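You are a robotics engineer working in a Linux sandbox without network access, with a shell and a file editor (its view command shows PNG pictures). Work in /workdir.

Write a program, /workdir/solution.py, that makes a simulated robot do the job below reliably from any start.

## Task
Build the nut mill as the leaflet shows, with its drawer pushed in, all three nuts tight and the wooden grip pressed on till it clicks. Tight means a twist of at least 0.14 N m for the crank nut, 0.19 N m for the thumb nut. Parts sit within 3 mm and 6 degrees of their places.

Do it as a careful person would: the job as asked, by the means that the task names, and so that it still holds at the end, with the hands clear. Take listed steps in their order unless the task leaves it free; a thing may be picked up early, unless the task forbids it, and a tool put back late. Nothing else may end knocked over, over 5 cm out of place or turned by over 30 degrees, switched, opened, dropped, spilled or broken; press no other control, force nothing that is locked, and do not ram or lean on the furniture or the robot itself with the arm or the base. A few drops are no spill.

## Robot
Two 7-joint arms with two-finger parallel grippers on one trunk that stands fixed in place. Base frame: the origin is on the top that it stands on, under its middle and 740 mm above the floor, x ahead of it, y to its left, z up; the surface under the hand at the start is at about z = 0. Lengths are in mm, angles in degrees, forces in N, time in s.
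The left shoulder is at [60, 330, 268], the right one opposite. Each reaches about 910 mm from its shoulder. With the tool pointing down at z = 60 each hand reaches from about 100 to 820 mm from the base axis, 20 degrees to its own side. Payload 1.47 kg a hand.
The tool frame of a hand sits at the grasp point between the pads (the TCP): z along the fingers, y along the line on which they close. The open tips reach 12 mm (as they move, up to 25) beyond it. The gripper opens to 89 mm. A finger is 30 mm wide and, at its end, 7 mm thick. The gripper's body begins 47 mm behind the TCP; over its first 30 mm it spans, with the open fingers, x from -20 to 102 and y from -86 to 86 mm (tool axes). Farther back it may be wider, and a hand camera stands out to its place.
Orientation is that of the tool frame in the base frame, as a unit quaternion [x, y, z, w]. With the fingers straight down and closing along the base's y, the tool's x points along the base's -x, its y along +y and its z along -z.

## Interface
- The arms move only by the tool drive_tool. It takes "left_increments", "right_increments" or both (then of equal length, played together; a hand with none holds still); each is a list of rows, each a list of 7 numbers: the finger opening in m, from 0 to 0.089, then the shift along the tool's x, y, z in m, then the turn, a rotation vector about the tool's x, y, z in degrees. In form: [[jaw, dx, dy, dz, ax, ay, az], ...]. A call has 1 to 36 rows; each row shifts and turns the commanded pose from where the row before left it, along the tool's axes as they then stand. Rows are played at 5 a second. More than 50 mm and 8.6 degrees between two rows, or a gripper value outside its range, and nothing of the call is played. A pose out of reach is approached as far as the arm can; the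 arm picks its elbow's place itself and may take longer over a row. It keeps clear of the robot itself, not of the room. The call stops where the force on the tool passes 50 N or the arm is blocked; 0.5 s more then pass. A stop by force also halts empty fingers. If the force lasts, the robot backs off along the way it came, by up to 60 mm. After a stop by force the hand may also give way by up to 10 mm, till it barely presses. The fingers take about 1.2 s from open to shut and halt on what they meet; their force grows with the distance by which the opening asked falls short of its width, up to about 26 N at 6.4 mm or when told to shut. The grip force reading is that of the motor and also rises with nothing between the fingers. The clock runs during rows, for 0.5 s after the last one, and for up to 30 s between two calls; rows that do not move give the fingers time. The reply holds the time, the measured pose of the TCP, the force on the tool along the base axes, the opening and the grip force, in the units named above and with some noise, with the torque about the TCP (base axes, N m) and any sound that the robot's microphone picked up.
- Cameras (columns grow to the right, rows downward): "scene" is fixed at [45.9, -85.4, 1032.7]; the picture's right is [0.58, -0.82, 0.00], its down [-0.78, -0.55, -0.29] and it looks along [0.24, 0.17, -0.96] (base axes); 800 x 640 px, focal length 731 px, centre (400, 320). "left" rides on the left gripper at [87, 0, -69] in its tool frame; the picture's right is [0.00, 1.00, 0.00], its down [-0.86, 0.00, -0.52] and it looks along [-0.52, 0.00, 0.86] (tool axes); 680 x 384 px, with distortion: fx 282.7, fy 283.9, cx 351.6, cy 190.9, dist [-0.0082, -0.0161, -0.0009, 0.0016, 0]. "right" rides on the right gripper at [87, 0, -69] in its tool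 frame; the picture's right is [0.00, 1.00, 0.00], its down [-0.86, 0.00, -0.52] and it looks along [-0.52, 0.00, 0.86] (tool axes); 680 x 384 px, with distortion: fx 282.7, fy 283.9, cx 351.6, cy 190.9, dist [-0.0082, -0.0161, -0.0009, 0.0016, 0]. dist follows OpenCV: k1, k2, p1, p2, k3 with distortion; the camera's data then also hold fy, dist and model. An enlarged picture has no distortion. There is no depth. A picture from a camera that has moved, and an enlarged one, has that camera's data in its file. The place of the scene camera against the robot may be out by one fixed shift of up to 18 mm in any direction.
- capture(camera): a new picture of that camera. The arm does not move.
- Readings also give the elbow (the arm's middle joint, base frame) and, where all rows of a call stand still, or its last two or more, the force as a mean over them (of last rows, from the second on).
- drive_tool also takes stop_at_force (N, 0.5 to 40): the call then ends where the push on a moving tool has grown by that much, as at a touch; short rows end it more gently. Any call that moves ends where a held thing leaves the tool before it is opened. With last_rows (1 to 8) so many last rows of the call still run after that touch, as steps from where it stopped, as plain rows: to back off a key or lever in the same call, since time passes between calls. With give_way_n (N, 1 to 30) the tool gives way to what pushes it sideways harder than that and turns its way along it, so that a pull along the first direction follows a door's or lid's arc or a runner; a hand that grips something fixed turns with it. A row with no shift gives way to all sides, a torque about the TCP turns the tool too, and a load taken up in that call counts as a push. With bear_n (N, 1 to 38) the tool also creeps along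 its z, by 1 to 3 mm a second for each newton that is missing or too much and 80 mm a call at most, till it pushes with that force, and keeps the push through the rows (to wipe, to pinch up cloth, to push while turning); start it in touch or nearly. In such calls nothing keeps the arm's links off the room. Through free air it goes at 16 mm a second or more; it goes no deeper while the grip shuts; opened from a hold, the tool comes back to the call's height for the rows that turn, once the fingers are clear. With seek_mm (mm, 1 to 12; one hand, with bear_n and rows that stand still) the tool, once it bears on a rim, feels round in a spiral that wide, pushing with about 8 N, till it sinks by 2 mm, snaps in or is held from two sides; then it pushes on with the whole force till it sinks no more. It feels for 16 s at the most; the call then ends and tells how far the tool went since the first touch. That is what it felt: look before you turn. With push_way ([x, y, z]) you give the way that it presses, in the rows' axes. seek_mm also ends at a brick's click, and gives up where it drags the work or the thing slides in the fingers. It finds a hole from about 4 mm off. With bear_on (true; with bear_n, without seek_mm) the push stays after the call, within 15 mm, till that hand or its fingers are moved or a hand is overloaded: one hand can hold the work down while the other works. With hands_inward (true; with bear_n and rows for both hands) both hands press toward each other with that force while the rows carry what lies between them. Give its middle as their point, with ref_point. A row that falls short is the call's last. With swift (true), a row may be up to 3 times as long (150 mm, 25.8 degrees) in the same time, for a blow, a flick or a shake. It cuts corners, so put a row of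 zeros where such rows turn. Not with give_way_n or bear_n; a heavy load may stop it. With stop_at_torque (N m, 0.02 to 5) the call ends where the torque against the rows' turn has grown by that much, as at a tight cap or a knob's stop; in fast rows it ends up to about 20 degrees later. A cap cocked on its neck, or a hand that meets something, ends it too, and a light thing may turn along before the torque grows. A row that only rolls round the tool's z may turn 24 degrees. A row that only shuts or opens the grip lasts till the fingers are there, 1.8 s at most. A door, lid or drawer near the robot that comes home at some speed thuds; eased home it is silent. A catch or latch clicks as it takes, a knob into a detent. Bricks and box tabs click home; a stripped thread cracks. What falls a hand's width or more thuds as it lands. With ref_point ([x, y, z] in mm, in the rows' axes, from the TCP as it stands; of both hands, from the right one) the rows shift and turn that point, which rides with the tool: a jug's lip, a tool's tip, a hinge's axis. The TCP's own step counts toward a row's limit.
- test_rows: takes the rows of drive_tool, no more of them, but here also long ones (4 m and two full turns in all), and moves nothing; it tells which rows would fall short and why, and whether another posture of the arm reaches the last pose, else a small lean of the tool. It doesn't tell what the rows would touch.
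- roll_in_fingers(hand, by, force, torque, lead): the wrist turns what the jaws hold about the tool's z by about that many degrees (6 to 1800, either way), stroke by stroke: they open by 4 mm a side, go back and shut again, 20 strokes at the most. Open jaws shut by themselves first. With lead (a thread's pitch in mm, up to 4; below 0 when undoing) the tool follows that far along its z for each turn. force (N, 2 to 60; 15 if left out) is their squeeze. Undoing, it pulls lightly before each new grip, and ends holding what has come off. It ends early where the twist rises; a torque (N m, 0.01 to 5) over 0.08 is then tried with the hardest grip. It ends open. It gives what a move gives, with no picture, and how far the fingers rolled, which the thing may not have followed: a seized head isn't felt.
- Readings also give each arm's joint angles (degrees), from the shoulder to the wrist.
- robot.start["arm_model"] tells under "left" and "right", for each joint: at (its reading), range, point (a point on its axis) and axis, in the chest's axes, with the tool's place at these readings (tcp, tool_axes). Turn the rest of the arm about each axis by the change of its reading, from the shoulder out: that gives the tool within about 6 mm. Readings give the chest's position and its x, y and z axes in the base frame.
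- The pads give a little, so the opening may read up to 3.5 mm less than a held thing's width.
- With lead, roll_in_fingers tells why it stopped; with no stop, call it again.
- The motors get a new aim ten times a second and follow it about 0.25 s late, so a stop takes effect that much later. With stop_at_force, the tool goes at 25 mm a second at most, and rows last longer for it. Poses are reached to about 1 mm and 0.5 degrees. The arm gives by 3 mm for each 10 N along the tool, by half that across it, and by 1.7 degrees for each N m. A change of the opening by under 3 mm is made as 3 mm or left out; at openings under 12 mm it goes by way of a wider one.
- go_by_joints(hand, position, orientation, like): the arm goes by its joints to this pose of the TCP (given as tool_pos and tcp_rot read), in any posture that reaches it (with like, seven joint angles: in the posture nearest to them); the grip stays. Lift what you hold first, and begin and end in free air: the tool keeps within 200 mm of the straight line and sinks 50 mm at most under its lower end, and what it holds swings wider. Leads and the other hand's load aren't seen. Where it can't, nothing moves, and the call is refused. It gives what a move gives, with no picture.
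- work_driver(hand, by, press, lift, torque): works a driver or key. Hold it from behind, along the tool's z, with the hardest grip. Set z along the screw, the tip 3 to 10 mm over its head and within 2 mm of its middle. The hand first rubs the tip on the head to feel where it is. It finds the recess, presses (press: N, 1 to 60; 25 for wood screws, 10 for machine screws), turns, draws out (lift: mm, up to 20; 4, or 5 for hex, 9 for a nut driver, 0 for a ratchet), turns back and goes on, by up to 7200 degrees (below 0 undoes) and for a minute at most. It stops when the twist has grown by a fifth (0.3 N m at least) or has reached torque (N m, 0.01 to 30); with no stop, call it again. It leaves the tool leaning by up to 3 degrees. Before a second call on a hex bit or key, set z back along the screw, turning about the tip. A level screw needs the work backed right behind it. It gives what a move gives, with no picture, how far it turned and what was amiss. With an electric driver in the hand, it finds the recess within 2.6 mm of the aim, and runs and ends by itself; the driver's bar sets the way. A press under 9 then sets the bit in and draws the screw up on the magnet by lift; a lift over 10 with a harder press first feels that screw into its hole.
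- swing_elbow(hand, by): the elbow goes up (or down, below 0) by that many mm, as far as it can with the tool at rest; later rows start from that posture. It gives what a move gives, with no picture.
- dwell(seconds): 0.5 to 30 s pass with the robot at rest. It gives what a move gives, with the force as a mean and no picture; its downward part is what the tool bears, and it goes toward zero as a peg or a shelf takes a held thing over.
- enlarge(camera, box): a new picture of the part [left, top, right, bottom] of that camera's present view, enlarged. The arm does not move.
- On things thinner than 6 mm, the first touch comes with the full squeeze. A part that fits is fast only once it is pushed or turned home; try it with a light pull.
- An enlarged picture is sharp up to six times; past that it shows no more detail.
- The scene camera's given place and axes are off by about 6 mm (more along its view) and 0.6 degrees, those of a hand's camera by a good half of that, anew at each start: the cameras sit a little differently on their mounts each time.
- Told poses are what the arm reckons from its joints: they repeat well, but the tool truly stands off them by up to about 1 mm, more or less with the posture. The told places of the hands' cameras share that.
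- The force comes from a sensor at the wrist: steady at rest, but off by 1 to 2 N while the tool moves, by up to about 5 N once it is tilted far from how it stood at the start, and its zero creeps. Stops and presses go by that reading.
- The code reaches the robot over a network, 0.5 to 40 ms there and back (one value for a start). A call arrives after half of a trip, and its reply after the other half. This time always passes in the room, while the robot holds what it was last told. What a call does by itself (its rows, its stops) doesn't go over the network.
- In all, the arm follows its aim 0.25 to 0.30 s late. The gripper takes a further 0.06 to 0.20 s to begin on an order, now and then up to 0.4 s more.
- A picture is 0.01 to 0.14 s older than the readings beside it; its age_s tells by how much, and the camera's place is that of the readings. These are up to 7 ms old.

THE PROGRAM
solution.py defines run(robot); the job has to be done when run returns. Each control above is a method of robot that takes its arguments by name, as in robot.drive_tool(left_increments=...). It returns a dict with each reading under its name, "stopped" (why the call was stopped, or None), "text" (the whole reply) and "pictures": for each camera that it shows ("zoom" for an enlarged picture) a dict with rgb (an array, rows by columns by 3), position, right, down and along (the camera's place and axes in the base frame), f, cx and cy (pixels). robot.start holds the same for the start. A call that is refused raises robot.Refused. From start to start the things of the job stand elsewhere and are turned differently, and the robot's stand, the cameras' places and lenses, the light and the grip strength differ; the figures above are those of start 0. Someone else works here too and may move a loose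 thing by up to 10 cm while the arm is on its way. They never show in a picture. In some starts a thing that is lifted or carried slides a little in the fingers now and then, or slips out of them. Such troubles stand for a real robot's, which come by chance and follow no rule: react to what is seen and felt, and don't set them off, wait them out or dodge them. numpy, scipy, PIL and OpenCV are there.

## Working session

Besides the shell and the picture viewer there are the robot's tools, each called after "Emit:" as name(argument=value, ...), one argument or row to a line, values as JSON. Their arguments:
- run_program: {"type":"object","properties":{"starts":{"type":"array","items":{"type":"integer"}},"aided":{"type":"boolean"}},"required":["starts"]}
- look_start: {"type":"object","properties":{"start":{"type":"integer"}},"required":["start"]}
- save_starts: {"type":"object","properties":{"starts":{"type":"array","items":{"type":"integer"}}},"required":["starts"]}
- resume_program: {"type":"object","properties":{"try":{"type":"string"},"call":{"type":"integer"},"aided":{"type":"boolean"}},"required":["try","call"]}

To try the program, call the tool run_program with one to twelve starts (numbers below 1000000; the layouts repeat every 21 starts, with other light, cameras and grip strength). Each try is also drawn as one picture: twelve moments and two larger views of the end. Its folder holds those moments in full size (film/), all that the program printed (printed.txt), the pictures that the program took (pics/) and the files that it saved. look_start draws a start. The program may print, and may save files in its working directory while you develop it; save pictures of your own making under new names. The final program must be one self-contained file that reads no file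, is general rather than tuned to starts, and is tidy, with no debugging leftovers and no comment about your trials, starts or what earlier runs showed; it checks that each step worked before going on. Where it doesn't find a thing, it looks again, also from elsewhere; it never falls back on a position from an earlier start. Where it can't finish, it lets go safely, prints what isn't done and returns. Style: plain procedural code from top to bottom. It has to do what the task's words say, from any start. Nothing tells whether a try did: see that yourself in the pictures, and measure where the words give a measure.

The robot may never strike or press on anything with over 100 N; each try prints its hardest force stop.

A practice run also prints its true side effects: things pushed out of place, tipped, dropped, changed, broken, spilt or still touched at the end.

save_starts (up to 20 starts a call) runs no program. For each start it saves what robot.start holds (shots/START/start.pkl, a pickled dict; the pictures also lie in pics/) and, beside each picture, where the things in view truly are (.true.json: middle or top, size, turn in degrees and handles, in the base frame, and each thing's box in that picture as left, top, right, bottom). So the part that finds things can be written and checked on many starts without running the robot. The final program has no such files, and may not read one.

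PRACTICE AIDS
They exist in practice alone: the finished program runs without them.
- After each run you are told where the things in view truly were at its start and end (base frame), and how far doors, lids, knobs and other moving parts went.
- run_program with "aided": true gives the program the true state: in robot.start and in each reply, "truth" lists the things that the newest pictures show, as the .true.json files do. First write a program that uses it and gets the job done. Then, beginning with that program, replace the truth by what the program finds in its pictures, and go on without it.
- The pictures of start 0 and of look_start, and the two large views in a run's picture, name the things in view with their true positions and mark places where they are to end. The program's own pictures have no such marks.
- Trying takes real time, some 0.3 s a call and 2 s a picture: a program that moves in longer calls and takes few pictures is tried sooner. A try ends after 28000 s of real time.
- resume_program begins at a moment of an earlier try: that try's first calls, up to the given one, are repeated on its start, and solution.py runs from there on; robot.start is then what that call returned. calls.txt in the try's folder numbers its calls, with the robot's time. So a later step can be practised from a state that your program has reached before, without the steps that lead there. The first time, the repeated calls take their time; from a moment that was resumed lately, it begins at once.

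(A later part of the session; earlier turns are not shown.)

```bash
cd /workdir; grep -v '^ *File\|~~\|\^\^\|refused\|CHECKPOINT' runs/057_start175/log.txt | head -190 | cut -c1-190
```

```text
STEP survey 0 MB 91
   no route right [ 400. -560.  300.] y-25.0 t150.0
   no route right [ 340. -520.  300.] y-25.0 t180.0
   no route right [ 320. -560.  300.] y-40.0 t180.0
   found body [228.  474.4  -0. ] y22.3 t0.0 0.41
   found board [394.4 194.7   0. ] y-88.4 t0.0 0.19
   leaflet [596.3 411.2  -0. ] y0.0 t0.0 0.18981094055104364 105.0
   leaflet [ 595.9 -314.1    0. ] y0.0 t0.0 0.21410410653647466 76.0
   leaflet [596.1 407.8   0. ] y0.0 t0.0 0.343673279144182 115.0
   leaflet [ 596.3 -325.3    0. ] y0.1 t0.0 0.349711687481243 76.0
   front 1 2.9150782
   lens [   3.4  -39.3 -105.1] [   1.3  -37.  -107.1] body [229.6 471.4  -0. ] y-157.7 t0.0 table [ -85. -750.  690.  860.]
   still there bar 0.52 0.2403740902886749
   still there shaft 0.44 0.19585244107536834
   found crank [512.   90.5   0.1] y145.2 t6.0 0.52
   found bush [257.4 164.3   0. ] y0.0 t0.0 0.49
   found collar [193.5 162.1  -0. ] y-0.0 t0.0 0.48
   found ring [407.5 396.3  -0. ] y0.0 t0.0 0.45
   found grip [270.9  69.6  -0. ] y0.0 t0.0 0.45
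   found crank nut [ 80.3 188.   -0. ] y-0.0 t0.0 0.43
   found thumb nut 1 [271.3 347.2  -0. ] y0.0 t0.0 0.43
   found spacer 1 [461.3 545.6  -0. ] y0.0 t0.0 0.43
   found spacer 2 [419.9 737.2  -0. ] y0.0 t0.0 0.40
   found hopper [179.7 724.7   0. ] y-0.0 t0.0 0.35
   found thumb nut 2 [408.5 503.3   0. ] y-0.0 t0.0 0.34
   found drawer [567.  710.8   0. ] y113.3 t0.0 0.23
STEP fit_drawer 85 MB 313
   plan [0, 9, 9] to [269.4 534.6   0. ] y159.6 t0.0 blockers []
   measure body [229.7 470.8   0. ] y-157.8 t0.0 moved [ 0.1 -0.5  0. ] -0.1 score ['0.60']
   #95 drive_tool: stopped in row 5 (left hand): the force on the tool changed by as much as was asked; the commanded pose now lies on the row's line, as far along as the tool got
#95 dragged 41.2 t118 [286.7 494.8 104.8] h112 F [6.3, 2.9, 0.1] op 7.6 cpu63
   measure body [232.8 473.8   0. ] y-159.1 t0.0 moved [-0.4  1.5  0. ] -1.3 score ['0.56']
MISHAP there is no place to work on the mill
STEP make_safe 98 MB 313
STEP survey 99 MB 313
   still there body 0.53 0.4190152078530966
   still there board 0.52 0.11306210733140863
   still there drawer 0.41 0.4232277753518032
   still there ring 0.46 0.1397226565957527
   still there hopper 0.35 0.4038974920840708
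   still there spacer 1 0.43 0.267251382208791
   still there spacer 2 0.41 0.11639337680865405
   still there thumb nut 1 0.42 0.5867212737564969
   still there thumb nut 2 0.39 0.21735246304991038
   still there bush 0.45 0.09761502424141333
   still there collar 0.47 0.21318232917807664
   still there crank 0.56 0.5864207094530131
   still there crank nut 0.37 0.9466353320207217
   still there grip 0.38 0.6537581762787126
   still there bar 0.60 0.39127107600482763
   still there shaft 0.45 0.21114641544529733
STEP fit_drawer 180 MB 337
   plan [0, 9, 9] to [273.9 536.4   0. ] y158.2 t0.0 blockers []
   measure body [232.8 474.1   0. ] y-159.1 t0.0 moved [0.3 0.  0. ] -0.0 score ['0.58']
   #188 drive_tool: stopped in row 12 (left hand): the force on the tool changed by as much as was asked; the commanded pose now lies on the row's line, as far along as the tool got
#188 dragged 25.0 t190 [305.9 501.4 103.9] h111 F [9.2, 1.4, -0.1] op 7.6 cpu74
   measure body [250.1 487.    0. ] y-165.9 t0.0 moved [-1.4  5.8  0. ] -6.8 score ['0.52']
   plan [0, 9, 7] to [261.2 544.2   0. ] y159.7 t0.0 blockers []
   measure body [250.3 487.1   0. ] y-165.7 t0.0 moved [0.1 0.1 0. ] 0.2 score ['0.53']
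   #202 drive_tool: stopped in row 7 (left hand): the force on the tool changed by as much as was asked; the commanded pose now lies on the row's line, as far along as the tool got
#202 dragged 40.2 t210 [311.2 502.4 104.4] h104 F [8.5, 1.2, 0.2] op 7.6 cpu76
   measure body [255.  489.1   0. ] y-166.5 t0.0 moved [0.1 0.8 0. ] -0.8 score ['0.54']
   plan [0, 1] to [326.8 525.5   0. ] y-153.5 t0.0 blockers ['thumb nut 2']
   measure thumb nut 2 [408.5 502.4   0. ] y-0.0 t0.0 moved [ 0.3 -0.8  0. ] 0.0 score ['0.69']
#222 gripped thumb nut 2 t235 [408.7 501.8  28.8] h45 F [-0.2, -0.1, 0.3] op 25.6 cpu79
   held thumb nut 2 [-0.3  0.1 -0.1]
   slid? thumb nut 2 [ 0.  -0.1  0. ] [-0.  0.  0.] ['1.26', '1.15', '1.15', '1.02', '1.02'] 
#230 set down thumb nut 2 short -0.3 [430. 635.   0.] y25.0 t0.0 t244 [429.3 634.8  28.4] h70 F [0.0, -0.2, 0.3] op 25.6 cpu81
   plan [0, 0] to [342.6 510.1  -0. ] y-166.5 t0.0 blockers []
   measure body [255.1 489.2   0. ] y-166.7 t0.0 moved [0.1 0.2 0. ] -0.2 score ['0.52']
#241 dragged 5.6 t263 [350.1 511.  103. ] h103 F [-13.5, -4.2, 0.6] op 7.6 cpu82
   measure body [293.4 500.    0. ] y-169.2 t0.0 moved [-0.1  1.7  0. ] -2.5 score ['0.54']
   plan [9] to [292.8 523.5   0. ] y169.4 t0.0 blockers []
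   measure body [292.7 500.4   0. ] y-169.1 t0.0 moved [-0.7  0.4  0. ] 0.1 score ['0.63']
   #251 drive_tool: stopped in row 5 (left hand): the force on the tool changed by as much as was asked; the commanded pose now lies on the row's line, as far along as the tool got
#251 dragged 39.5 t280 [233.3 494.9 103.2] h0 F [-4.0, 4.8, 0.1] op 7.6 cpu83
   measure body [290.6 503.8   0. ] y-171.6 t0.0 moved [-2.5  0.5  0. ] 0.1 score ['0.63']
MISHAP there is no place to work on the mill
STEP make_safe 254 MB 337
STEP survey 255 MB 337
   still there body 0.51 0.4387189255585332
   still there board 0.54 0.24626869487947053
   still there drawer 0.42 0.5102282740675574
   still there ring 0.43 0.4109129742576064
   still there hopper 0.37 0.2945795832192397
   still there spacer 1 0.45 0.19515448347386394
   still there spacer 2 0.40 0.3712558929808644
   still there thumb nut 1 0.35 0.17060974293117925
   still there thumb nut 2 0.38 1.1352374909989937
   still there bush 0.46 0.07350314567601883
   still there collar 0.43 0.27761992016629233
   still there crank 0.61 0.08854731556495694
   still there crank nut 0.39 0.5633594176016801
   still there grip 0.43 0.3107518900982592
   still there bar 0.60 0.4356657543695314
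   still there shaft 0.46 0.24141596205715907
STEP fit_drawer 335 MB 337
   plan [0] to [335.6 510.2   0. ] y-171.8 t0.0 blockers []
   measure body [291.1 503.3   0. ] y-171.5 t0.0 moved [ 0.1 -0.4  0. ] 0.3 score ['0.52']
   #343 drive_tool: stopped in row 6 (left hand): the force on the tool changed by as much as was asked; the commanded pose now lies on the row's line, as far along as the tool got
#343 dragged 38.5 t351 [355.  512.4 104.8] h99 F [9.9, 1.6, -0.6] op 7.6 cpu95
   measure body [297.9 505.5   0. ] y-173.0 t0.0 moved [0.4 1.2 0. ] -1.5 score ['0.56']
   plan [0] to [342.6 511.   -0. ] y-173.0 t0.0 blockers []
   measure body [297.8 505.4   0. ] y-173.0 t0.0 moved [-0.2 -0.1  0. ] -0.0 score ['0.53']
#357 dragged 9.3 t373 [390.7 517.5 104.2] h97 F [-20.6, -3.7, 8.0] op 7.6 cpu97
   measure body [333.9 511.5   0. ] y-174.6 t0.0 moved [0.7 1.8 0. ] -1.6 score ['0.52']
   plan [] to [333.9 511.5   0. ] y-174.6 t0.0 blockers []
   measure drawer [568.  709.6   0. ] y113.2 t0.0 moved [ 1. -1. -0.] 0.0 score ['0.51', '0.10']
#371 gripped drawer t392 [585.6 716.9  37.3] h-156 F [-0.2, 0.1, 1.9] op 54.8 cpu99
   held drawer [0.  0.1 0. ]
   peek [ 0.4  0.6 -5.3]
   measure body [333.2 512.1   0. ] y-174.5 t0.0 moved [-0.6  0.6  0. ] 0.1 score ['0.71']
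   slid? drawer [ 0.  -0.   1.2] [-0.3 -1.5  0.4] ['0.48', '0.76', '0.76', '0.62', '0.62'] 
   slid? drawer [-0.   0.1  0.2] [ 0.4  0.1 -0.2] ['0.88', '0.92', '0.92', '0.87', '0.87'] 
#390 set down drawer short 1.1 [530. 730.   0.] y-95.0 t0.0 t416 [510.7 731.7  38.2] h-4 F [-0.1, 0.0, 0.5] op 54.8 cpu101
   measure drawer [529.9 730.1   0. ] y-93.9 t0.0 moved [-0.1  0.1  0. ] 1.1 score ['0.47', '0.17']
#403 gripped drawer t430 [511.3 730.8  36. ] h-4 F [-0.5, -0.3, 0.0] op 54.8 cpu102
   held drawer [-0.1 -0.  -0. ]
   peek [-0.1  0.4 -6.2]
   measure body [333.9 512.3   0. ] y-174.7 t0.0 moved [0.6 0.2 0. ] -0.3 score ['0.63']
   slid? drawer [0.  0.1 0. ] [ 0. -0.  0.] ['0.98', '0.94', '0.94', '0.74', '0.74'] 
   slid? drawer [ 0.6  0.3 -0.2] [ 0.2 -0.3 -0.4] ['0.68', '0.64', '0.64', '0.73', '0.73'] 
#422 drawer short -0.9 t452 [327.8 588.7  48.2] h-85 F [-1.2, -0.4, -1.3] op 54.8 cpu104
#431 pushed [ -0.4 -87.5  46.5] y-90.1 t179.7 t470 [326.2 599.5  46.5] h95 F [-1.1, 2.1, 0.2] op 0.0 cpu104
   measure body [333.8 511.4   0. ] y-175.3 t0.0 moved [-0. -1. -0.] -0.5 score ['0.49']
   measure drawer [332.2 529.9  10. ] y-175.3 t0.0 moved [-0.  -0.9  0. ] 0.0 score ['0.32']
   drawer at [  0.1 -18.6  10. ] y0.0 t0.0
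STEP ring 436 MB 337
   measure ring [407.4 395.1  -0. ] y-0.0 t0.0 moved [-0.1 -0.9 -0. ] 0.0 score ['0.68']
#445 gripped ring t489 [407.7 394.8  33.6] h75 F [-0.1, -0.2, 0.0] op 47.2 cpu106
   held ring [-0.   0.1 -0. ]
   peek [ -0.1 -30.6 -39.7]
   measure body [333.3 511.7   0. ] y-174.8 t0.0 moved [-0.6  0.3  0. ] 0.4 score ['0.51']
   slid? ring [-0.5  0.2  0.4] [ 0.3 -0.5  0. ] ['1.42', '1.42', '1.42', '1.44', '1.44'] 
#461 down ring short -0.1 t505 [332.9 511.9  97.4] h36 F [-0.4, -0.2, 0.6] op 47.2 cpu109
   seated ring [ 0.   0.  -0.5] tilt 0.0 0.67 0.92
STEP shaft 464 MB 337
   measure shaft [435.7 192.3  11. ] y-85.9 t0.0 moved [-0.8 -0.5  0. ] 2.5 score ['0.49']
#478 gripped shaft t527 [436.2 191.8 108.2] h-26 F [-0.3, -0.5, 0.1] op 10.0 cpu110
   held shaft [-0.   0.1 -0. ]
   peek [ 0.2  1.4 -8.3]
   measure body [333.3 511.9   0. ] y-174.7 t0.0 moved [0.  0.3 0. ] 0.1 score ['0.36']
   slid? shaft [ 0. -0.  0.] [-0. -0. -0.] ['0.12', '-0.25', '-0.14', '-0.18', '-0.12'] 
#489 down shaft short 46.6 t537 [336.  514.6 200.7] h35 F [3.7, -5.7, 0.5] op 13.7 cpu112
   slid? shaft [ 0. -0.  0.] [-0. -0.  0.] ['0.12', '-0.12', '-0.12', '-0.17', '-0.15'] 
#497 down shaft short 45.7 t545 [335.9 512.2 199.9] h35 F [3.8, -5.8, 0.1] op 12.8 cpu113
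   slid? shaft [ 0. -0.  0.] [-0. -0. -0.] ['0.11', '-0.21', '-0.10', '-0.13', '-0.10'] 
#505 down shaft short 46.3 t553 [333.3 513.  200.5] h35 F [3.7, -6.1, 1.2] op 13.7 cpu114
   slid? shaft [ 0.1 -0.   0. ] [-0. -0. -0.] ['0.13', '-0.12', '-0.30', '-0.10', '-0.26'] 
#513 down shaft short 47.0 t561 [334.9 513.9 201.2] h35 F [3.6, -5.3, 0.4] op 13.7 cpu115
   slid? shaft [-0.1  0.1 -0. ] [ 0.  0. -0.] ['0.18', '-0.29', '-0.30', '-0.04', '-0.26'] 
#520 down shaft short 46.8 t568 [335.2 511.7 201. ] h35 F [3.0, -5.2, 0.6] op 12.4 cpu116
   astray 16 left [327.6 355.7 240.5] y78.1 t105.2 [ 88.5 -40.4 -33.2 166.2 -70.8 114.6 150. ] [ 83.4 -37.9 -28.7 166.4 -69.9 111.  148.9]
   slid? shaft [ 0. -0.  0.] [-0. -0. -0.] ['0.07', '-0.21', '-0.21', '-0.10', '-0.14'] 
#532 set down shaft short 13.6 [374.8 436.7  11.7] y-19.7 t75.0 t584 [327.3 355.   51.1] h78 F [2.0, -0.3, 0.4] op 9.6 cpu118
   astray 22 left [347.  341.6 314.2] y60.9 t111.2 [ 74.4 -63.8 -15.3 167.6 -76.3 107.  119.6] [ 69.6 -62.6 -12.5 167.8 -75.  102.9 118.8]
   astray 18 left [355.3 323.3 330. ] y48.1 t105.2 [ 59.9 -76.6  -6.5 176.1 -81.5  86.9 103.9] [ 56.5 -76.2  -4.6 176.1 -80.   83.7 103.4]
   astray 13 left [365.  247.9 199. ] y-80.0 t113.8 [ 74.3 -45.  -21.7 175.1 -87.9  79.2   7.7] [ 70.5 -44.4 -18.5 175.2 -86.9  76.3   7.6]
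   slid? shaft [-0.  0. -0.] [ 0.  0. -0.] ['0.05', '-0.19', '-0.20', '-0.18', '-0.22'] 
#543 set down shaft short -4.6 [436.7 369.8  11.7] y-49.7 t75.0 t604 [355.5 322.7  32.9] h48 F [0.5, -0.6, 0.7] op 9.6 cpu121
   #546 drive_tool: left hand out of reach, approached as far as the arm can: row 4 (row 4: joint 7 at its end (1 is at the shoulder); short by 10.0 mm and 0.0 degrees)
   astray 16 left [330.1 308.8 330. ] y48.8 t104.7 [ 61.3 -76.6   3.9 176.3 -71.5  88.8 104.8] [ 58.6 -77.5   5.4 176.7 -70.4  86.3 103.5]
   examined shaft [436.7 369.8  11.7] y-49.7 t75.0 3 [('0.38', '[461.9 372.8  15.9] y87.4 t96.1')]
   measure shaft [461.4 372.7  15.9] y87.3 t96.1 moved [-0.5 -0.2  0. ] -0.0 score ['0.41']
#576 gripped shaft t661 [387.9 333.9  26. ] h-153 F [-0.5, -0.4, 0.1] op 9.6 cpu130
   held shaft [-0.1  0.  -0. ]
   peek [ 11.9   0.2 -59.3]
   measure body [333.4 511.7   0. ] y-174.5 t0.0 moved [ 0.1 -0.2 -0. ] 0.2 score ['0.15']
MISHAP the body is not where it was
STEP make_safe 584 MB 337
   slid? shaft [-0.  0.  0.] [-0. -0.  0.] ['0.94', '0.56', '0.56', '0.83', '0.83'] 
   slid? shaft [-0.4  0.2  0.4] [-0.   0.1 -0.1] ['1.09', '1.10', '1.10', '0.85', '0.85'] 
#597 set down shaft short 0.5 [374.2 443.3  15.2] y-176.3 t95.0 t699 [415.8 371.1  27.4] h-60 F [-0.1, -0.3, -1.4] op 9.6 cpu138
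   examined shaft [374.2 443.3  15.2] y-176.3 t95.0 3 [('0.20', '[384.9 446.6  28.6] y-102.8 t102.6'), ('0.19', '[382.8 447.9  15.6] y176.1 t95.9')]
STEP survey 608 MB 337
   still there body 0.38 0.5371704827212292
   still there board 0.51 0.2711643903860174
   still there shaft 0.16 0.46896248786036737
   still there hopper 0.34 0.9924990298244181
   still there spacer 1 0.36 0.3550953867114669
   still there spacer 2 0.38 1.3379299590661347
   still there thumb nut 1 0.47 0.28340969561545615
   still there thumb nut 2 0.34 0.5189306602340785
   still there bush 0.48 0.1886279307899254
   still there collar 0.42 0.2633189829829104
   still there crank 0.51 0.3624465469505292
   still there crank nut 0.37 0.9673896051042943
   still there grip 0.41 0.8888170128471414
   still there bar 0.68 0.1556911174858702
STEP shaft 686 MB 337
```

```bash
cd /workdir; cat src/80_steps.py
```

```text
# ---------------------------------------------------------------------------------------------
# The steps of the leaflet
# ---------------------------------------------------------------------------------------------

# For each part: where its foot ends in the mill's axes, the height of what it has to pass over,
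# and what it is aimed at.
SEATS = {
    'drawer': ((0, -19.5, 10), 85, 'body'),
    'ring': ((0, 0, 63.9), 70, 'body'),
    'shaft': ((0, 0, 57), 88, 'body'),
    'hopper': ((0, 0, 70), 181, 'ring'),
    'spacer 1': ((-POST_X, 0, 64), 146, 'post'),
    'spacer 2': ((POST_X, 0, 64), 146, 'post'),
    'bar': ((0, 0, 124), 181, 'body'),
    'thumb nut 1': ((-POST_X, 0, 134), 146, 'post'),
    'thumb nut 2': ((POST_X, 0, 134), 146, 'post'),
    'bush': ((0, 0, 134), 181, 'tip'),
    'collar': ((0, 0, 144), 181, 'tip'),
    'crank': ((0, 0, 159.5), 181, 'tip'),
    'crank nut': ((0, 0, 170), 181, 'tip'),
    'grip': ((CRANK_THROW, 0, 169), 192, 'pin'),
}
# The things that those guides belong to.
OWNERS = {'body': 'body', 'ring': 'ring', 'post': 'body', 'tip': 'shaft', 'pin': 'crank'}
# How far above its seat the hand lets a part go: spacers slide the last of the way, beside the
# hopper's rim, and nuts are screwed down.
LET_GO_ABOVE = {'spacer': 13, 'thumb nut': 10, 'crank nut': 7, 'grip': 1}
# The thread's pitch and the twist that a nut is tightened with.
THREADS = {'thumb nut': (1.25, 0.3), 'crank nut': (1.0, 0.23)}
STROKE = 150
NUT_GAPE = 35
CRANK_YAW = -45
REGRIPS = 5
# Shifts and turns that are tried in turn where a part does not go down.
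NUDGES = ((0, 0, 0), (0.9, 0, 12), (-0.9, 0, -12), (0, 0.9, 24), (0, -0.9, -24), (0, 0, 36), (0, 0, -36), (0, 0, 45))


def note_built(work, name, pose):
    work['things'][name] = {'on': 'body', 'seat': inverse(pose_of(work, 'body')) @ pose, 'doubt': 0}


def slide_in(work, hand):
    """Carries the held drawer into the slot, as far as the fingers can go; tells whether it got there."""
    before, inside = (pose_of(work, 'body') @ pose @ hold_on(work, 'drawer') for pose in DRAWER_WAY)
    if push_to(work, hand, before, 4) > 2:
        rise(work, hand, 60)
        if has_slid(work, hand, 'drawer'):
            return False
        raise RuntimeError('something lies before the slot')
    for aside in (0, 1.2, -1.2, 2.4, -2.4):
        shift = pose_of(work, 'body')[:3, 0] * aside
        settle(work, hand, shifted(before, shift))
        if has_slid(work, hand, 'drawer'):
            rise(work, hand, 60)
            return False
        short = push_to(work, hand, shifted(inside, shift), 6)
        show(work, hand, 'drawer short %.1f' % short)
        if short < 8:
            return True
        go_straight(work, hand, shifted(before, shift), 8)
    raise RuntimeError('the drawer does not enter the slot')


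def clear_round_mill(work):
    """Moves aside the parts that would be hard to get at once the mill has grown beside them."""
    mill, cloud = pose_of(work, 'body'), obstacles(work, loose_parts(work))
    for name in PARTS[1:]:
        if name in loose_parts(work) and gap_between(pose_of(work, name), mill) < 190:
            pose, holds = pose_of(work, name), holds_on(work, name, PITCHES)
            if not any(awkwardness(work, work['builder'], pose @ hold, gape_for(name, hold), cloud, 40) < 4 for hold in holds):
                log('   hemmed in', name)
                move_aside(work, name)
        cloud = np.vstack([cloud, cloud_of(name, mill @ pose_at(SEATS[name][0]))])


def insert_drawer(work):
    hand = work['builder']
    site_mill(work)
    clear_round_mill(work)
    mill, cloud = pose_of(work, 'body'), obstacles(work, ['drawer'])

    def suits(hold):
        return drawer_hold_suits(work, mill, hold, cloud)

    for _ in range(REGRIPS):
        fetch(work, 'drawer', suits)
        way = [mill @ pose @ hold_on(work, 'drawer') for pose in DRAWER_WAY]
        if not carry_over(work, hand, 'drawer', [shifted(way[0], 75 * UP), *way]):
            raise RuntimeError('there is no way to carry the drawer')
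        if not has_slid(work, hand, 'drawer') and slide_in(work, hand):
            return let_go(work, hand, 'drawer', pose_of(work, 'drawer'))
        set_down(work, hand, 'drawer', suits)
    raise RuntimeError('the drawer keeps sliding in the fingers')


def push_drawer(work):
    """Pushes the drawer home by its knob."""
    hand = work['builder']
    for force in (5, 8):
        mill, cloud = pose_of(work, 'body'), obstacles(work)
        work['jaw'][hand] = 0
        starts = [start for y in (-160, -138) for start in ranked(pushing_poses(y), lambda pose: awkwardness(work, hand, mill @ pose, 0, cloud, 50))]
        start = next((pose for pose in starts if travel(work, hand, shifted(mill @ pose, 45 * UP), [mill @ pose])), None)
        if start is None or push_to(work, hand, mill @ start, 4) > 3:
            del work['things']['drawer']
            raise RuntimeError('the fingers do not get before the drawer')
        home = shifted(start, (0, -86 - start[1, 3], 0))
        push_to(work, hand, mill @ home, force)
        show(work, hand, 'pushed ' + P(inverse(mill) @ tool_pose(work, hand)))
        go_straight(work, hand, mill @ shifted(home, (0, -26, 0)), 8)
        note_built(work, 'drawer', mill @ pose_at(SEATS['drawer'][0]))
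        rise(work, hand, 100)
        set_jaw(work, hand, 60)
        expect(work, hand, 'body', 5, 2.5)
        if not measure(work, hand, 'drawer', 8):
            break
        log('   drawer at', P(work['things']['drawer']['seat']))
        if abs(work['things']['drawer']['seat'][1, 3] - SEATS['drawer'][0][1]) < 2:
            return
    del work['things']['drawer']
    raise RuntimeError('the drawer is not seen all the way in')


def in_slot(work):
    """Whether the drawer has entered its slot; one that is seen nowhere is looked for there."""
    if 'drawer' not in work['things']:
        return True
    pose = inverse(pose_of(work, 'body')) @ pose_of(work, 'drawer')
    return abs(pose[0, 3]) < 8 and -112 < pose[1, 3] < 0 and abs(yaw_of(pose)) < 15


def fit_drawer(work):
    if not in_slot(work):
        insert_drawer(work)
    note_built(work, 'drawer', pose_of(work, 'body') @ DRAWER_WAY[1])
    push_drawer(work)
    work['kept free'] = np.zeros((0, 4))


def base_for(work, name):
    """The axes that the part's seat is told in, as far as they are known now."""
    owner = pose_of(work, OWNERS[SEATS[name][2]])
    return flat_pose(*owner[:2, 3], 0, yaw_of(owner))


def seats_for(work, name):
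    """The poses in which the part may sit."""
    yaws = {'bar': (0, 180), 'crank': (0, 90, 180, 270)}.get(name, ANY_WAY)
    return [base_for(work, name) @ flat_pose(*SEATS[name][0], yaw) for yaw in yaws]


def guide_of(work, name):
    """The shape and the pose of what the part is aimed at, and the things that may hide it."""
    place, _, guide = SEATS[name]
    if guide == 'body':
        return form_of(work, 'body'), pose_of(work, 'body'), neighbours(work, 'body')
    others = [(shape_of(other), pose_of(work, other)) for other in (*riders(work, 'body'), name) if other != OWNERS[guide]]
    return SHAPES[guide], pose_of(work, OWNERS[guide]) @ flat_pose(place[0] * (guide == 'post'), 0), others


def peek_poses(work, hand, name, over):
    """Poses near the given one from which the hand's camera sees the guide past the held part, the best first."""
    form, pose, others = guide_of(work, name)
    fingers, in_hand = shape(finger_blocks(opening_of(work, hand))), work['things'][name]['in hand']
    others, cloud = [thing for thing in others if thing[0] is not shape_of(name)], obstacles(work)

    def cost(tool):
        view = dict(camera_of(work, hand, tool), screens=[(fingers, tool), (shape_of(name), tool @ in_hand)])
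        shown = len(visible_edges(form, pose, view, others)[0]) + 1
        strain = awkwardness(work, hand, tool, opening_of(work, hand), cloud, load=load_of(work, hand))
        # The crank sags, so the height of its pin is in doubt.
        slant = angle_between(view['pose'][:3, 3] - middle_of(form, pose), UP) * (name == 'grip')
        return np.linalg.norm(tool[:3, 3] - over[:3, 3]) / 130 - np.log(shown) + strain / 5 + slant / 15

    ahead = np.cross(UP, over[:3, 1])
    return ranked([shifted(over, up * UP + aside * over[:3, 1] - back * ahead)
                   for up in (6, 40, 95) for aside in (0, 30, -30) for back in (0, 60, 120)], cost)


def aim(work, hand, name):
    """Measures where the part has to go."""
    guide = SEATS[name][2]
    if guide == 'body':
        return expect(work, hand, guide, 4, 2.5)
    form, rough, others = guide_of(work, name)
    reach, swing = 8 if guide == 'pin' else 4, 20 * (name == 'crank')
    views = [look(work, hand, corners(form, rough, reach + 5))]
    pose, match = find_near(form, rough, views, reach, swing, others, LEVEL_PLAY * (1, 1, 1, 1, 1, swing / 10))
    log('   aim', guide, P(pose), 'moved', (pose - rough)[:3, 3], '%.1f' % wrap(yaw_of(pose) - yaw_of(rough)), '%.2f' % match)
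    if match < 0.3:
        raise RuntimeError(f'the {OWNERS[guide]} is not where it was')
    note_pose(work, OWNERS[guide], pose @ inverse(rough) @ pose_of(work, OWNERS[guide]))


def carry_over(work, hand, name, way):
    """Brings the held part to the first pose of its way, and measures its guide; tells whether it could."""
    if not any(travel(work, hand, pose, way) for pose in peek_poses(work, hand, name, way[0])[:2]):
        return False
    log('   peek', way[0][:3, :3].T @ (tool_pose(work, hand) - way[0])[:3, 3])
    aim(work, hand, name)
    return travel(work, hand, way[0], way[1:])


def lower_onto(work, hand, name, seat, height):
    """Lowers the held part, feeling for its seat; gives the seat, or None if the part has to be gripped anew."""
    low, cloud, clear = LET_GO_ABOVE.get(kind_of(name), 0), obstacles(work), seat[2, 3] + height
    for x, y, yaw in NUDGES if name == 'crank' else NUDGES[:5]:
        turn, slid = turned((0, 0, yaw * (name == 'crank'))), has_slid(work, hand, name)
        goal = seat @ pose_at((x, y, low)) @ turn @ hold_on(work, name)
        if slid and ('nut' in name or not fits(work, hand, goal, opening_of(work, hand) + 9, cloud)):
            break
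        settle(work, hand, shifted(goal, (height - low) * UP))
        short = push_to(work, hand, shifted(goal, -2 * UP * (kind_of(name) != 'spacer')), 4 if 'nut' in name or name == 'grip' else 7) - 2
        show(work, hand, 'down %s short %.1f' % (name, short))
        if short < 2:
            return seat @ turn
        height = low + short + 3
        rise(work, hand, 3)
    rise(work, hand, clear - pose_of(work, name)[2, 3])
    return None


def stroke_from(pose):
    """The poses through which the tool turns in a stroke at a nut."""
    return [pose @ turned((0, 0, angle)) for angle in (0, STROKE / 2, STROKE)]


def put_on(work, name):
    """Fetches a part and lowers it onto its seat, still holding it; gives the seat."""
    hand, ((_, _, z), top, _) = work['builder'], SEATS[name]
    low, height = LET_GO_ABOVE.get(kind_of(name), 0), top + 10 - z
    cloud = obstacles(work, [name])

    def at_seat(seat, hold):
        return stroke_from(shifted(seat @ hold, low * UP))[:3 if 'nut' in name else 1]

    def cost(seat, hold):
        later = min(fork_cost(work, 'pin', seat, cloud), 10) if name == 'crank' else 0
        return later + max(awkwardness(work, hand, pose, gape_for(name, hold), cloud, height - low) for pose in at_seat(seat, hold))

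    def suits(hold):
        return hold[2, 0] > -0.1 and any(np.isfinite(cost(seat, hold)) for seat in seats_for(work, name))

    for _ in range(REGRIPS):
        fetch(work, name, suits)
        work['tried'].add(name)
        hold, base = hold_on(work, name), base_for(work, name)
        for seat in ranked(seats_for(work, name), partial(cost, hold=hold))[:6]:
            if carry_over(work, hand, name, [shifted(seat @ hold, height * UP), *at_seat(seat, hold)]):
                reached = lower_onto(work, hand, name, base_for(work, name) @ inverse(base) @ seat, height)
                if reached is not None:
                    return reached
                break
        set_down(work, hand, name, suits)
    raise RuntimeError(f'the {name} does not get to its seat')


def seen_seated(work, hand, name, seat):
    """The part's pose on or above its seat, if the hand's camera shows it there."""
    form, others = shape_of(name), things_near(work, seat[:3, 3], name)
    views = [look(work, hand, corners(form, seat, 12))]
    shifts = [z * UP + aside * tool_pose(work, hand)[:3, 1] for z in np.arange(-3, 14, 0.5) for aside in np.arange(-2, 2.1, 0.5)]
    pose = sweep(form, [seat], views, np.array(shifts), 0.7, others)[0]
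    play = np.array([0.3, 0.3, 1, 4, 4, 4] if name == 'crank' else [0.3, 0.3, 1, 0, 0, 0])
    pose, match = fit(form, pose, views, play, others=others)
    log('   seated', name, (pose - seat)[:3, 3], 'tilt %.1f' % tilt_of(pose), '%.2f' % match, '%.2f' % colour_match(kind_of(name), pose, views))
    return pose if match * colour_match(kind_of(name), pose, views) > 0.2 else None


def find_on_mill(work, name, seats):
    """Looks for the part on those seats, from where the builder is and then from other sides."""
    hand = work['builder']
    out = bearing(pose_of(work, 'body')[:3, 3] - work['shoulder'][hand])
    for roll in (None, 0, 100, -100):
        for seat in seats:
            if roll is None or go_to_see(work, hand, corners(shape_of(name), seat), out + roll, (0, 0, 60)):
                pose = seen_seated(work, hand, name, seat)
                if pose is not None:
                    return pose
    work['things'].pop(name, None)
    raise RuntimeError(f'the {name} is not to be seen')


def lost_on_the_way(work, name):
    """Whether the part has been in the builder's hand and is now seen nowhere on the table."""
    return name in work['tried'] and name not in work['things']


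def fit_part(work, name):
    hand = work['builder']
    if name == 'grip':
        work['heard'] = ''
        find_crank(work)
    seats = seats_for(work, name)[:4 if name == 'crank' else 1]
    if not lost_on_the_way(work, name):
        seats = [put_on(work, name)]
        if name == 'bar':
            # The crank's weight leans the shaft as far as its play allows; the bar takes up its own play the other way.
            against = spin((0, 0, yaw_of(pose_of(work, 'body')) + CRANK_YAW)) @ (-1, 0, 0)
            push_to(work, hand, shifted(seats[0] @ hold_on(work, name), against), 3)
            show(work, hand, 'bar set')
        let_go(work, hand, name, seats[0])
    pose = find_on_mill(work, name, seats)
    if pose[2, 3] > seats[0][2, 3] + (9 if name == 'grip' else 2.5):
        note_pose(work, name, pose)
        raise RuntimeError(f'the {name} stands too high')
    note_built(work, name, pose if name == 'crank' else seats[0])


def fork(work, part, opening):
    """Sets the fingers on both sides of the crank's pin or grip and shuts them to that opening, if it can."""
    hand, cloud = forking_hand(work, part), obstacles(work, ['crank', 'grip'])
    work['jaw'][hand] = FORKS[part][-1]
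    work['forked'].setdefault(part, []).append(yaw_of(pose_of(work, 'crank')))
    for _, pose in forks(work, part, pose_of(work, 'crank'), cloud):
        if travel(work, hand, pose @ pose_at((0, 0, -50)), [pose]):
            settle(work, hand, pose @ pose_at((0, 0, -40)), 0.5)
            short = push_to(work, hand, pose, 4)
            show(work, hand, 'fork short %.1f' % short)
            if short < 6:
                set_jaw(work, hand, opening)
                return True
            go_straight(work, hand, pose @ pose_at((0, 0, -50)))
    return False


def unfork(work, part):
    hand = forking_hand(work, part)
    set_jaw(work, hand, FORKS[part][-1])
    go_straight(work, hand, tool_pose(work, hand) @ pose_at((0, 0, -50)))
    park(work, hand)


def screw_down(work, name):
    """Turns the nut under the builder's fingers till it is tight."""
    hand, (pitch, torque) = work['builder'], THREADS[kind_of(name)]
    start, lowest = tool_pose(work, hand), (pose_of(work, name) @ upright_holds(name, 0)[0])[2, 3]
    for _ in range(32):
        stopped = call(work, 'roll_in_fingers', hand=hand, by=STROKE, lead=pitch, torque=torque)['stopped']
        work['jaw'][hand] = opening_of(work, hand)
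        show(work, hand, 'rolled %s' % joints_of(work, hand))
        if np.linalg.norm((tool_pose(work, hand) - start)[:2, 3]) > 7:
            work['things'][name] = {'pose': flat_pose(*tool_pose(work, hand)[:2, 3], SEATS[name][0][2]), 'doubt': 2}
            raise RuntimeError(f'the {name} has come off its thread')
        if stopped:
            break
        start[2, 3] = max(min(tool_pose(work, hand)[2, 3], start[2, 3] - pitch * STROKE / 360), lowest)
        settle(work, hand, start, 0.6)
    pose = seen_seated(work, hand, name, pose_of(work, name))
    if pose is None:
        del work['things'][name]
        raise RuntimeError(f'the {name} is not seen on its thread')
    if 'rose to the torque' not in (stopped or '') or pose[2, 3] > SEATS[name][0][2] + 2:
        raise RuntimeError(f'the {name} does not get down and tight')


def find_crank(work):
    """Looks which way the crank points."""
    hand, form, others = work['builder'], SHAPES['crank'], neighbours(work, 'crank')
    hub = np.append(pose_of(work, 'shaft')[:2, 3], SEATS['crank'][0][2] - 1)
    out, circle = bearing(hub - work['shoulder'][hand]), hub + rim(95, 20)[:, :3]
    for roll in (0, 100, -100):
        if go_to_see(work, hand, circle, out + roll, (-50, 0, 80)):
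            views = [look(work, hand, circle)]
            rough = max(range(0, 360, 4), key=lambda yaw: colour_share(form, flat_pose(*hub, yaw), RED, views))
            poses = [flat_pose(*hub, rough + yaw) @ turned((0, sag, 0)) for yaw in range(-10, 11, 2) for sag in (0, 6)]
            pose = sweep(form, poses, views, level_grid(2, 1), 1, others)[0]
            pose, match = fit(form, pose, views, np.array([0.5, 0.5, 0.5, 1, 1, 2]), others=others)
            log('   crank', P(pose), 'off', pose[:3, 3] - hub, '%.2f' % match)
            if match * colour_match('crank', pose, views) > 0.16:
                note_pose(work, 'crank', flat_pose(*hub, bearing(carry(pose, (CRANK_THROW, 0, 0)) - hub)))
                if built(work, 'grip'):
                    note_pose(work, 'grip', seats_for(work, 'grip')[0])
                return
    raise RuntimeError('the crank is not to be seen')


def turn_crank(work, turn):
    """Turns the crank by its grip, or by its pin as long as that is bare."""
    hand, crank = work['builder'], pose_of(work, 'crank')
    tips, width = (188, 26) if built(work, 'grip') else (174, 8)
    spots = [carry(flat_pose(*crank[:2, 3], 0, yaw_of(crank) + angle), (CRANK_THROW, 0, tips))
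             for angle in np.linspace(0, turn, int(abs(turn) / 4) + 2)]
    cloud, opening = obstacles(work, ['grip', 'crank']), width + 12
    arcs = [[holding_pose(spot, width, heading, 0) for spot in spots] for heading in ANY_WAY]
    work['jaw'][hand] = opening
    for arc in ranked(arcs, lambda arc: max(awkwardness(work, hand, pose, opening, cloud) for pose in arc[::4] + arc[-1:]))[:4]:
        if travel(work, hand, shifted(arc[0], 45 * UP), arc[::4] + arc[-1:]):
            if push_to(work, hand, arc[0], 4) > 3:
                raise RuntimeError('something is in the way of the fingers at the crank')
            set_jaw(work, hand, 0)
            drive(work, hand, [shifted(pose, 2 * UP) for pose in arc[1:] + arc[-1:]], stop_at_force=12)
            show(work, hand, 'turned %.0f' % turn)
            set_jaw(work, hand, opening)
            rise(work, hand, 50)
            return find_crank(work)
    raise RuntimeError('there is no way to turn the crank')


def ready_crank(work, part):
    """Turns the crank to where a hand can get at its pin or grip, away from where that has been tried."""
    find_crank(work)
    cloud, crank = obstacles(work, ['crank', 'grip', *loose_parts(work)]), pose_of(work, 'crank')

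    def cost(turn):
        yaw = yaw_of(crank) + turn
        tried = sum(max(6 - abs(wrap(yaw - other)) / 10, 0) for other in work['forked'].get(part, ()))
        return fork_cost(work, part, flat_pose(*crank[:2, 3], 0, yaw), cloud) + tried + (abs(turn) / 200 if turn else -2.5)

    turn = min(sorted(range(-180, 180, 20), key=abs), key=cost)
    if turn:
        turn_crank(work, turn)


def return_to_nut(work, name):
    """Sets the open fingers round a nut that stands on its thread."""
    hand = work['builder']
    strokes, cloud = [stroke_from(pose_of(work, name) @ hold) for hold in upright_holds(name, 0)], obstacles(work, [name])
    work['jaw'][hand] = NUT_GAPE
    strokes = ranked(strokes, lambda stroke: max(awkwardness(work, hand, pose, NUT_GAPE, cloud, 45) for pose in stroke))
    if not any(travel(work, hand, shifted(stroke[0], 45 * UP), stroke) for stroke in strokes[:4]):
        raise RuntimeError(f'there is no way to the {name}')
    push_to(work, hand, shifted(tool_pose(work, hand), -41 * UP), 4)


def fit_nut(work, name):
    hand = work['builder']
    if lost_on_the_way(work, name):
        seats = seats_for(work, name)[:1]
        find_on_mill(work, name, seats)
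        note_built(work, name, seats[0])
    if name == 'crank nut':
        ready_crank(work, 'pin')
    if built(work, name):
        return_to_nut(work, name)
    else:
        note_built(work, name, put_on(work, name))
    try:
        if name == 'crank nut' and not fork(work, 'pin', 13):
            raise RuntimeError('the crank cannot be held')
        screw_down(work, name)
    finally:
        set_jaw(work, hand, NUT_GAPE)
        rise(work, hand, 45)
        if name == 'crank nut' and opening_of(work, other_hand(hand)) < 20:
            unfork(work, 'pin')


def press_from_above(work, force):
    """Presses on the grip's head with the shut fingers; the arm and the crank give a good way under that."""
    hand, cloud = work['builder'], obstacles(work, ['grip'])
    poses = [holding_pose((*pose_of(work, 'grip')[:2, 3], 194), 0, heading, 0) for heading in ANY_WAY]
    work['jaw'][hand] = 0
    for pose in ranked(poses, lambda pose: awkwardness(work, hand, pose, 0, cloud, 40))[:4]:
        if travel(work, hand, shifted(pose, 34 * UP), [pose]):
            push_to(work, hand, shifted(pose, -force * UP), force)
            show(work, hand, 'pressed')
            return rise(work, hand, 40)


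def press_grip(work):
    """Squeezes the grip onto its pin, with a finger under the crank; if that brings no click, presses it from above."""
    for _ in range(3):
        ready_crank(work, 'grip')
        if fork(work, 'grip', 0):
            call(work, 'dwell', seconds=1.5)
            show(work, work['builder'], 'pinched')
            unfork(work, 'grip')
            break
    for force in (18, 32):
        if 'snap' not in work['heard']:
            press_from_above(work, force)
    if 'snap' not in work['heard']:
        point_crank(work)
        raise RuntimeError('the grip does not click')


def point_crank(work):
    """Turns the crank to where the leaflet shows it, and on by as much as its play swallows."""
    def miss():
        return wrap(CRANK_YAW - bearing(carry(work['things']['crank']['seat'], (CRANK_THROW, 0, 0))))

    find_crank(work)
    play = 1.5
    for _ in range(6):
        side = np.sign(miss())
        if abs(miss()) > 1.5:
            turn_crank(work, miss() + side * play)
            play = np.clip(play + side * miss() / 2, 0, 6)
    if abs(miss()) > 4:
        raise RuntimeError('the crank does not stay where it is turned to')


STEPS = [('fitting the drawer', fit_drawer)]
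STEPS += [(f'fitting the {name}', partial(fit_nut if 'nut' in name else fit_part, name=name)) for name in PARTS[1:]]
STEPS += [('pressing the grip on', press_grip), ('turning the crank to its place', point_crank)]


def make_safe(work):
    """Lifts the hands clear, and leaves what they hold on the table."""
    for hand in HANDS:
        if tool_pose(work, hand)[2, 3] < 250:
            push_to(work, hand, shifted(tool_pose(work, hand), 70 * way_out(work, tool_pose(work, hand))), 15)
    for hand in HANDS:
        name = held_by(work, hand)
        if name:
            has_slid(work, hand, name)
            set_down(work, hand, name)


def attempt(work, step, *arguments):
    """Does a step and tells whether it worked."""
    try:
        step(work, *arguments)
        return True
    except Exception as mishap:
        print(f'At {work["readings"]["time"]:.0f} s: {mishap}.')
        work['mishaps'].append(str(mishap))
        log('MISHAP', mishap if isinstance(mishap, RuntimeError) else traceback.format_exc())
        checkpoint(work, 'mishap%d' % work['calls'])
        return False


def hopeless(work):
    """Whether the present step has gone wrong too often, or the same way again and again."""
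    return len(work['mishaps']) > 15 or any(work['mishaps'].count(mishap) > 4 for mishap in work['mishaps'])


def run(robot):
    work, done = begin(robot), 0
    while done < len(STEPS) and not hopeless(work):
        if attempt(work, survey):
            while done < len(STEPS) and attempt(work, STEPS[done][1]):
                done, work['mishaps'] = done + 1, []
                checkpoint(work, 'step%d' % done)
        attempt(work, make_safe)
    for hand in HANDS:
        attempt(work, park, hand)
    print('Not done: ' + ', '.join(what for what, _ in STEPS[done:]) if done < len(STEPS) else 'The nut mill is built.')
```

```bash
cd /workdir; cat src/40_hands.py; grep -n "dragged" runs/05[2-7]_start*/log.txt | cut -c1-150 | head -70
```

```text
# ---------------------------------------------------------------------------------------------
# The hands
# ---------------------------------------------------------------------------------------------

HANDS = ('left', 'right')
WIDEST = 89


def call(work, control, **arguments):
    """Works one of the robot's controls and notes what it reads, hears and loses on the way."""
    reply = getattr(work['robot'], control)(**arguments)
    if 'left_tool_pos' in reply:
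        work['readings'] = reply
    work['heard'] += ' '.join(line for line in reply['text'].splitlines() if line.startswith('heard'))
    for hand in HANDS:
        name = held_by(work, hand)
        if name and ('left the tool' in (reply.get('stopped') or '') or opening_of(work, hand) < 4):
            del work['things'][name]
            raise RuntimeError(f'the {name} has slipped out of the {hand} hand')
    return reply


def tool_pose(work, hand):
    readings = work['readings']
    return pose_at(readings[hand + '_tool_pos'], Rotation.from_quat(readings[hand + '_tcp_rot']).as_matrix())


def tool_axes(heading, pitch=0):
    """Fingers down, with the camera toward the heading; the pitch leans the wrist away from it."""
    return spin((0, 0, heading)) @ np.diag([1, -1, -1]) @ spin((0, pitch, 0))


def finger_reach(opening):
    """How far the finger tips stand beyond the grasp point."""
    return np.interp(opening, (0, 30, 45, 60, 76, 89), (25, 24.7, 23.6, 21.5, 17.5, 12))


def finger_blocks(opening):
    tip, pad, bulge = finger_reach(opening), opening / 2, 57 + opening / 3
    solids = []
    for half, thick, z0, z1 in ((15.5, 7.5, tip - 10, tip), (16, 12, tip - 41, tip - 10),
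                                (14, 30, tip - 56, tip - 41), (14, bulge - pad, -90, tip - 56)):
        solids += [block(-half, half, pad, pad + thick, z0, z1), block(-half, half, -pad - thick, -pad, z0, z1)]
    return solids


def hand_shape(opening):
    body = [block(-25, 25, -52, 52, -80, -47), block(-38, 38, -52, 52, -150, -80), block(-57, -30, -16, 16, -122, -78)]
    camera = [block(70, 108, -16, 16, -102, -63), block(30, 95, -12, 12, -132, -90)]
    return shape(finger_blocks(opening) + body + camera + [lathe([(46, -295), (46, -150)])])


def between(start, end, step, turn=8):
    """Poses along the straight way to the end, at most step and turn apart."""
    shift, twist = end[:3, 3] - start[:3, 3], spin_of(start[:3, :3].T @ end[:3, :3])
    count = int(max(np.linalg.norm(shift) / step, np.linalg.norm(twist) / turn)) + 1
    return [pose_at(start[:3, 3] + shift * t, start[:3, :3] @ spin(twist * t)) for t in np.arange(1, count + 1) / count]


def rows_through(work, hand, poses):
    rows, at = [], tool_pose(work, hand)
    for pose in poses:
        change, at = inverse(at) @ pose, pose
        rows.append([work['jaw'][hand] / 1000, *(change[:3, 3] / 1000).tolist(), *spin_of(change[:3, :3]).tolist()])
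    return rows


def drive(work, hand, poses, **options):
    """Takes the tool through the poses, as far as the arm stays off the walls; tells why it stopped early, if it did."""
    gaps = wall_gaps(work, hand, joints_of(work, hand), poses)
    count = np.cumprod(gaps[1:] > min(6, gaps[0] - 2)).sum()
    rows = rows_through(work, hand, poses[:count])
    for first in range(0, count, 36):
        reply = call(work, 'drive_tool', **{hand + '_increments': rows[first:first + 36]}, **options)
        if reply['stopped']:
            return reply['stopped']
    if count < len(poses): log('   WALL guard', gaps)
    return None if count == len(poses) else 'a wall is in the way'


def go_straight(work, hand, pose, step=20, **options):
    return drive(work, hand, between(tool_pose(work, hand), pose, step) + [pose], **options)


def settle(work, hand, pose, within=0.25):
    """Corrects what the arm has fallen short of the pose in free air, as long as it gets on."""
    before = np.inf
    for _ in range(5):
        miss = inverse(tool_pose(work, hand)) @ pose
        error = max(np.linalg.norm(miss[:3, 3]), np.linalg.norm(spin_of(miss[:3, :3])) / 1.5)
        if error < within or error > max(0.7 * before, 2):
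            break
        go_straight(work, hand, pose)
        before = error


def set_jaw(work, hand, opening):
    work['jaw'][hand] = float(np.clip(opening, 0, WIDEST))
    drive(work, hand, [tool_pose(work, hand)] * 2)


def opening_of(work, hand):
    return work['readings'][hand + '_opening']


def push_to(work, hand, pose, force):
    """Goes straight to the pose, or till it feels that force; gives how far short it ends."""
    way = pose[:3, 3] - tool_pose(work, hand)[:3, 3]
    go_straight(work, hand, pose, 4.5 if force < 20 else 2.5, stop_at_force=force)
    return (pose[:3, 3] - tool_pose(work, hand)[:3, 3]) @ way / max(np.linalg.norm(way), 0.1)


def way_out(work, pose):
    """How the tool leaves a pose for each mm that it rises; beside an arm's base it also backs off."""
    out = min(((pose[:3, 3] - shoulder) * (1, 1, 0) for shoulder in work['shoulder'].values()), key=np.linalg.norm)
    ahead, distance = np.cross(UP, pose[:3, 1]), np.linalg.norm(out)
    return UP + 0.7 * ahead * (ahead @ out) / distance if distance < 128 else UP


def rise(work, hand, height):
    pose = tool_pose(work, hand)
    go_straight(work, hand, shifted(pose, height * way_out(work, pose)), 12)
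runs/052_start126/log.txt:36:#125 dragged 5.1 t128 [295.8  60.  106.4] h-131 F [8.4, -7.8, 0.3] op 7.5 cpu42
runs/052_start129/log.txt:36:#131 dragged 4.7 t139 [500.6 371.3 104.7] h5 F [-4.9, 8.9, 0.9] op 7.6 cpu42
runs/052_start129/log.txt:46:#163 dragged 4.5 t181 [475.7 337.3 105.8] h-33 F [5.8, 10.8, -0.1] op 7.6 cpu45
runs/052_start129/log.txt:51:#178 dragged 5.3 t203 [438.2 351.  105.8] h69 F [8.5, -3.0, 0.0] op 7.6 cpu47
runs/052_start129/log.txt:55:#193 dragged 2.3 t228 [396.2 344.3 105.8] h-79 F [9.3, 1.9, -0.1] op 7.6 cpu48
runs/052_start140/log.txt:35:#140 dragged 4.1 t146 [372.8 486.7 103.8] h99 F [-11.3, -1.7, 4.1] op 7.7 cpu43
runs/052_start140/log.txt:39:#152 dragged 4.9 t166 [402.3 459.5 103.2] h49 F [-8.7, 7.9, -0.4] op 7.7 cpu44
runs/052_start141/log.txt:27:#111 dragged 5.2 t103 [333.7 529.7 101.7] h-30 F [-8.1, -10.1, 2.0] op 7.7 cpu39
runs/052_start142/log.txt:27:#114 dragged 3.3 t112 [348.8 388.2 105.4] h69 F [9.9, -4.2, 0.0] op 7.7 cpu42
runs/054_start147/log.txt:36:#120 dragged 3.5 t149 [295.3  61.9 105.2] h-131 F [7.4, -6.6, 0.4] op 7.7 cpu69
runs/054_start150/log.txt:39:#123 dragged 4.8 t160 [603.9 363.4 104.9] h-15 F [5.1, 6.9, -0.1] op 7.6 cpu64
runs/054_start150/log.txt:43:#135 dragged 3.9 t180 [459.7 388.6 105.2] h-66 F [9.7, 5.0, -0.1] op 7.6 cpu66
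runs/054_start150/log.txt:48:#146 dragged 4.6 t199 [436.6 421.6 104.5] h21 F [5.9, -7.6, -0.3] op 7.6 cpu68
runs/054_start150/log.txt:52:#156 dragged 3.6 t217 [427.  381.2 104.4] h-11 F [-3.4, 10.5, 1.4] op 7.6 cpu69
runs/054_start161/log.txt:60:#220 dragged 5.5 t256 [373.  486.2 104.3] h98 F [-15.2, -3.4, 7.1] op 7.7 cpu108
runs/054_start161/log.txt:64:#230 dragged 5.0 t275 [403.6 460.1 103.2] h51 F [-10.6, 8.6, 2.1] op 7.7 cpu109
runs/054_start162/log.txt:27:#108 dragged 5.4 t130 [333.  529.3 101.7] h-31 F [-5.7, -9.7, 0.0] op 7.6 cpu65
runs/054_start162/log.txt:32:#122 dragged 38.3 t149 [337.5 534.2 102.6] h-46 F [0.3, 0.1, 0.4] op 7.6 cpu67
runs/054_start163/log.txt:28:#129 dragged 3.4 t182 [349.8 386.  104.8] h68 F [9.0, -6.1, 0.1] op 7.6 cpu90
runs/054_start166/log.txt:32:#93 dragged 2.8 t122 [368.2 318.7 105.6] h43 F [6.2, -9.9, 0.3] op 7.6 cpu61
runs/057_start172/log.txt:33:#137 dragged 2.8 t161 [406.7 537.5 104.6] h107 F [3.8, 7.0, -0.2] op 7.6 cpu70
runs/057_start172/log.txt:37:#147 dragged 4.7 t179 [369.4 551.4 104.6] h68 F [8.7, -5.1, -0.2] op 7.6 cpu72
runs/057_start172/log.txt:41:#157 dragged 1.4 t199 [338.1 520.4 104.8] h-42 F [-0.5, 9.1, -0.2] op 7.6 cpu74
runs/057_start173/log.txt:39:#149 dragged 5.8 t182 [399.5 572.8 105.1] h55 F [9.3, -9.0, 0.6] op 7.8 cpu76
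runs/057_start173/log.txt:43:#159 dragged 3.4 t202 [483.9 487.8 103. ] h-56 F [-4.2, -7.9, 0.4] op 7.8 cpu78
runs/057_start173/log.txt:47:#170 dragged 3.7 t221 [379.2 545.3 105.2] h-38 F [-0.9, 9.1, 0.0] op 7.8 cpu80
runs/057_start173/log.txt:51:#183 dragged 3.3 t241 [361.1 508.2 104.8] h-22 F [-2.0, 8.9, 0.1] op 7.8 cpu81
runs/057_start175/log.txt:31:#95 dragged 41.2 t118 [286.7 494.8 104.8] h112 F [6.3, 2.9, 0.1] op 7.6 cpu63
runs/057_start175/log.txt:57:#188 dragged 25.0 t190 [305.9 501.4 103.9] h111 F [9.2, 1.4, -0.1] op 7.6 cpu74
runs/057_start175/log.txt:62:#202 dragged 40.2 t210 [311.2 502.4 104.4] h104 F [8.5, 1.2, 0.2] op 7.6 cpu76
runs/057_start175/log.txt:72:#241 dragged 5.6 t263 [350.1 511.  103. ] h103 F [-13.5, -4.2, 0.6] op 7.6 cpu82
runs/057_start175/log.txt:77:#251 dragged 39.5 t280 [233.3 494.9 103.2] h0 F [-4.0, 4.8, 0.1] op 7.6 cpu83
runs/057_start175/log.txt:103:#343 dragged 38.5 t351 [355.  512.4 104.8] h99 F [9.9, 1.6, -0.6] op 7.6 cpu95
runs/057_start175/log.txt:107:#357 dragged 9.3 t373 [390.7 517.5 104.2] h97 F [-20.6, -3.7, 8.0] op 7.6 cpu97
runs/057_start181/log.txt:30:#98 dragged 3.3 t128 [534.8 341.3 104.6] h-8 F [3.6, 8.8, 2.7] op 7.8 cpu66
runs/057_start181/log.txt:34:#110 dragged 2.5 t149 [517.9 302.  105.3] h-40 F [6.1, 3.4, 0.2] op 7.8 cpu68
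runs/057_start181/log.txt:38:#121 dragged 1.7 t168 [403.3 324.9 104.6] h-22 F [-2.8, 10.8, 1.9] op 7.8 cpu69
```

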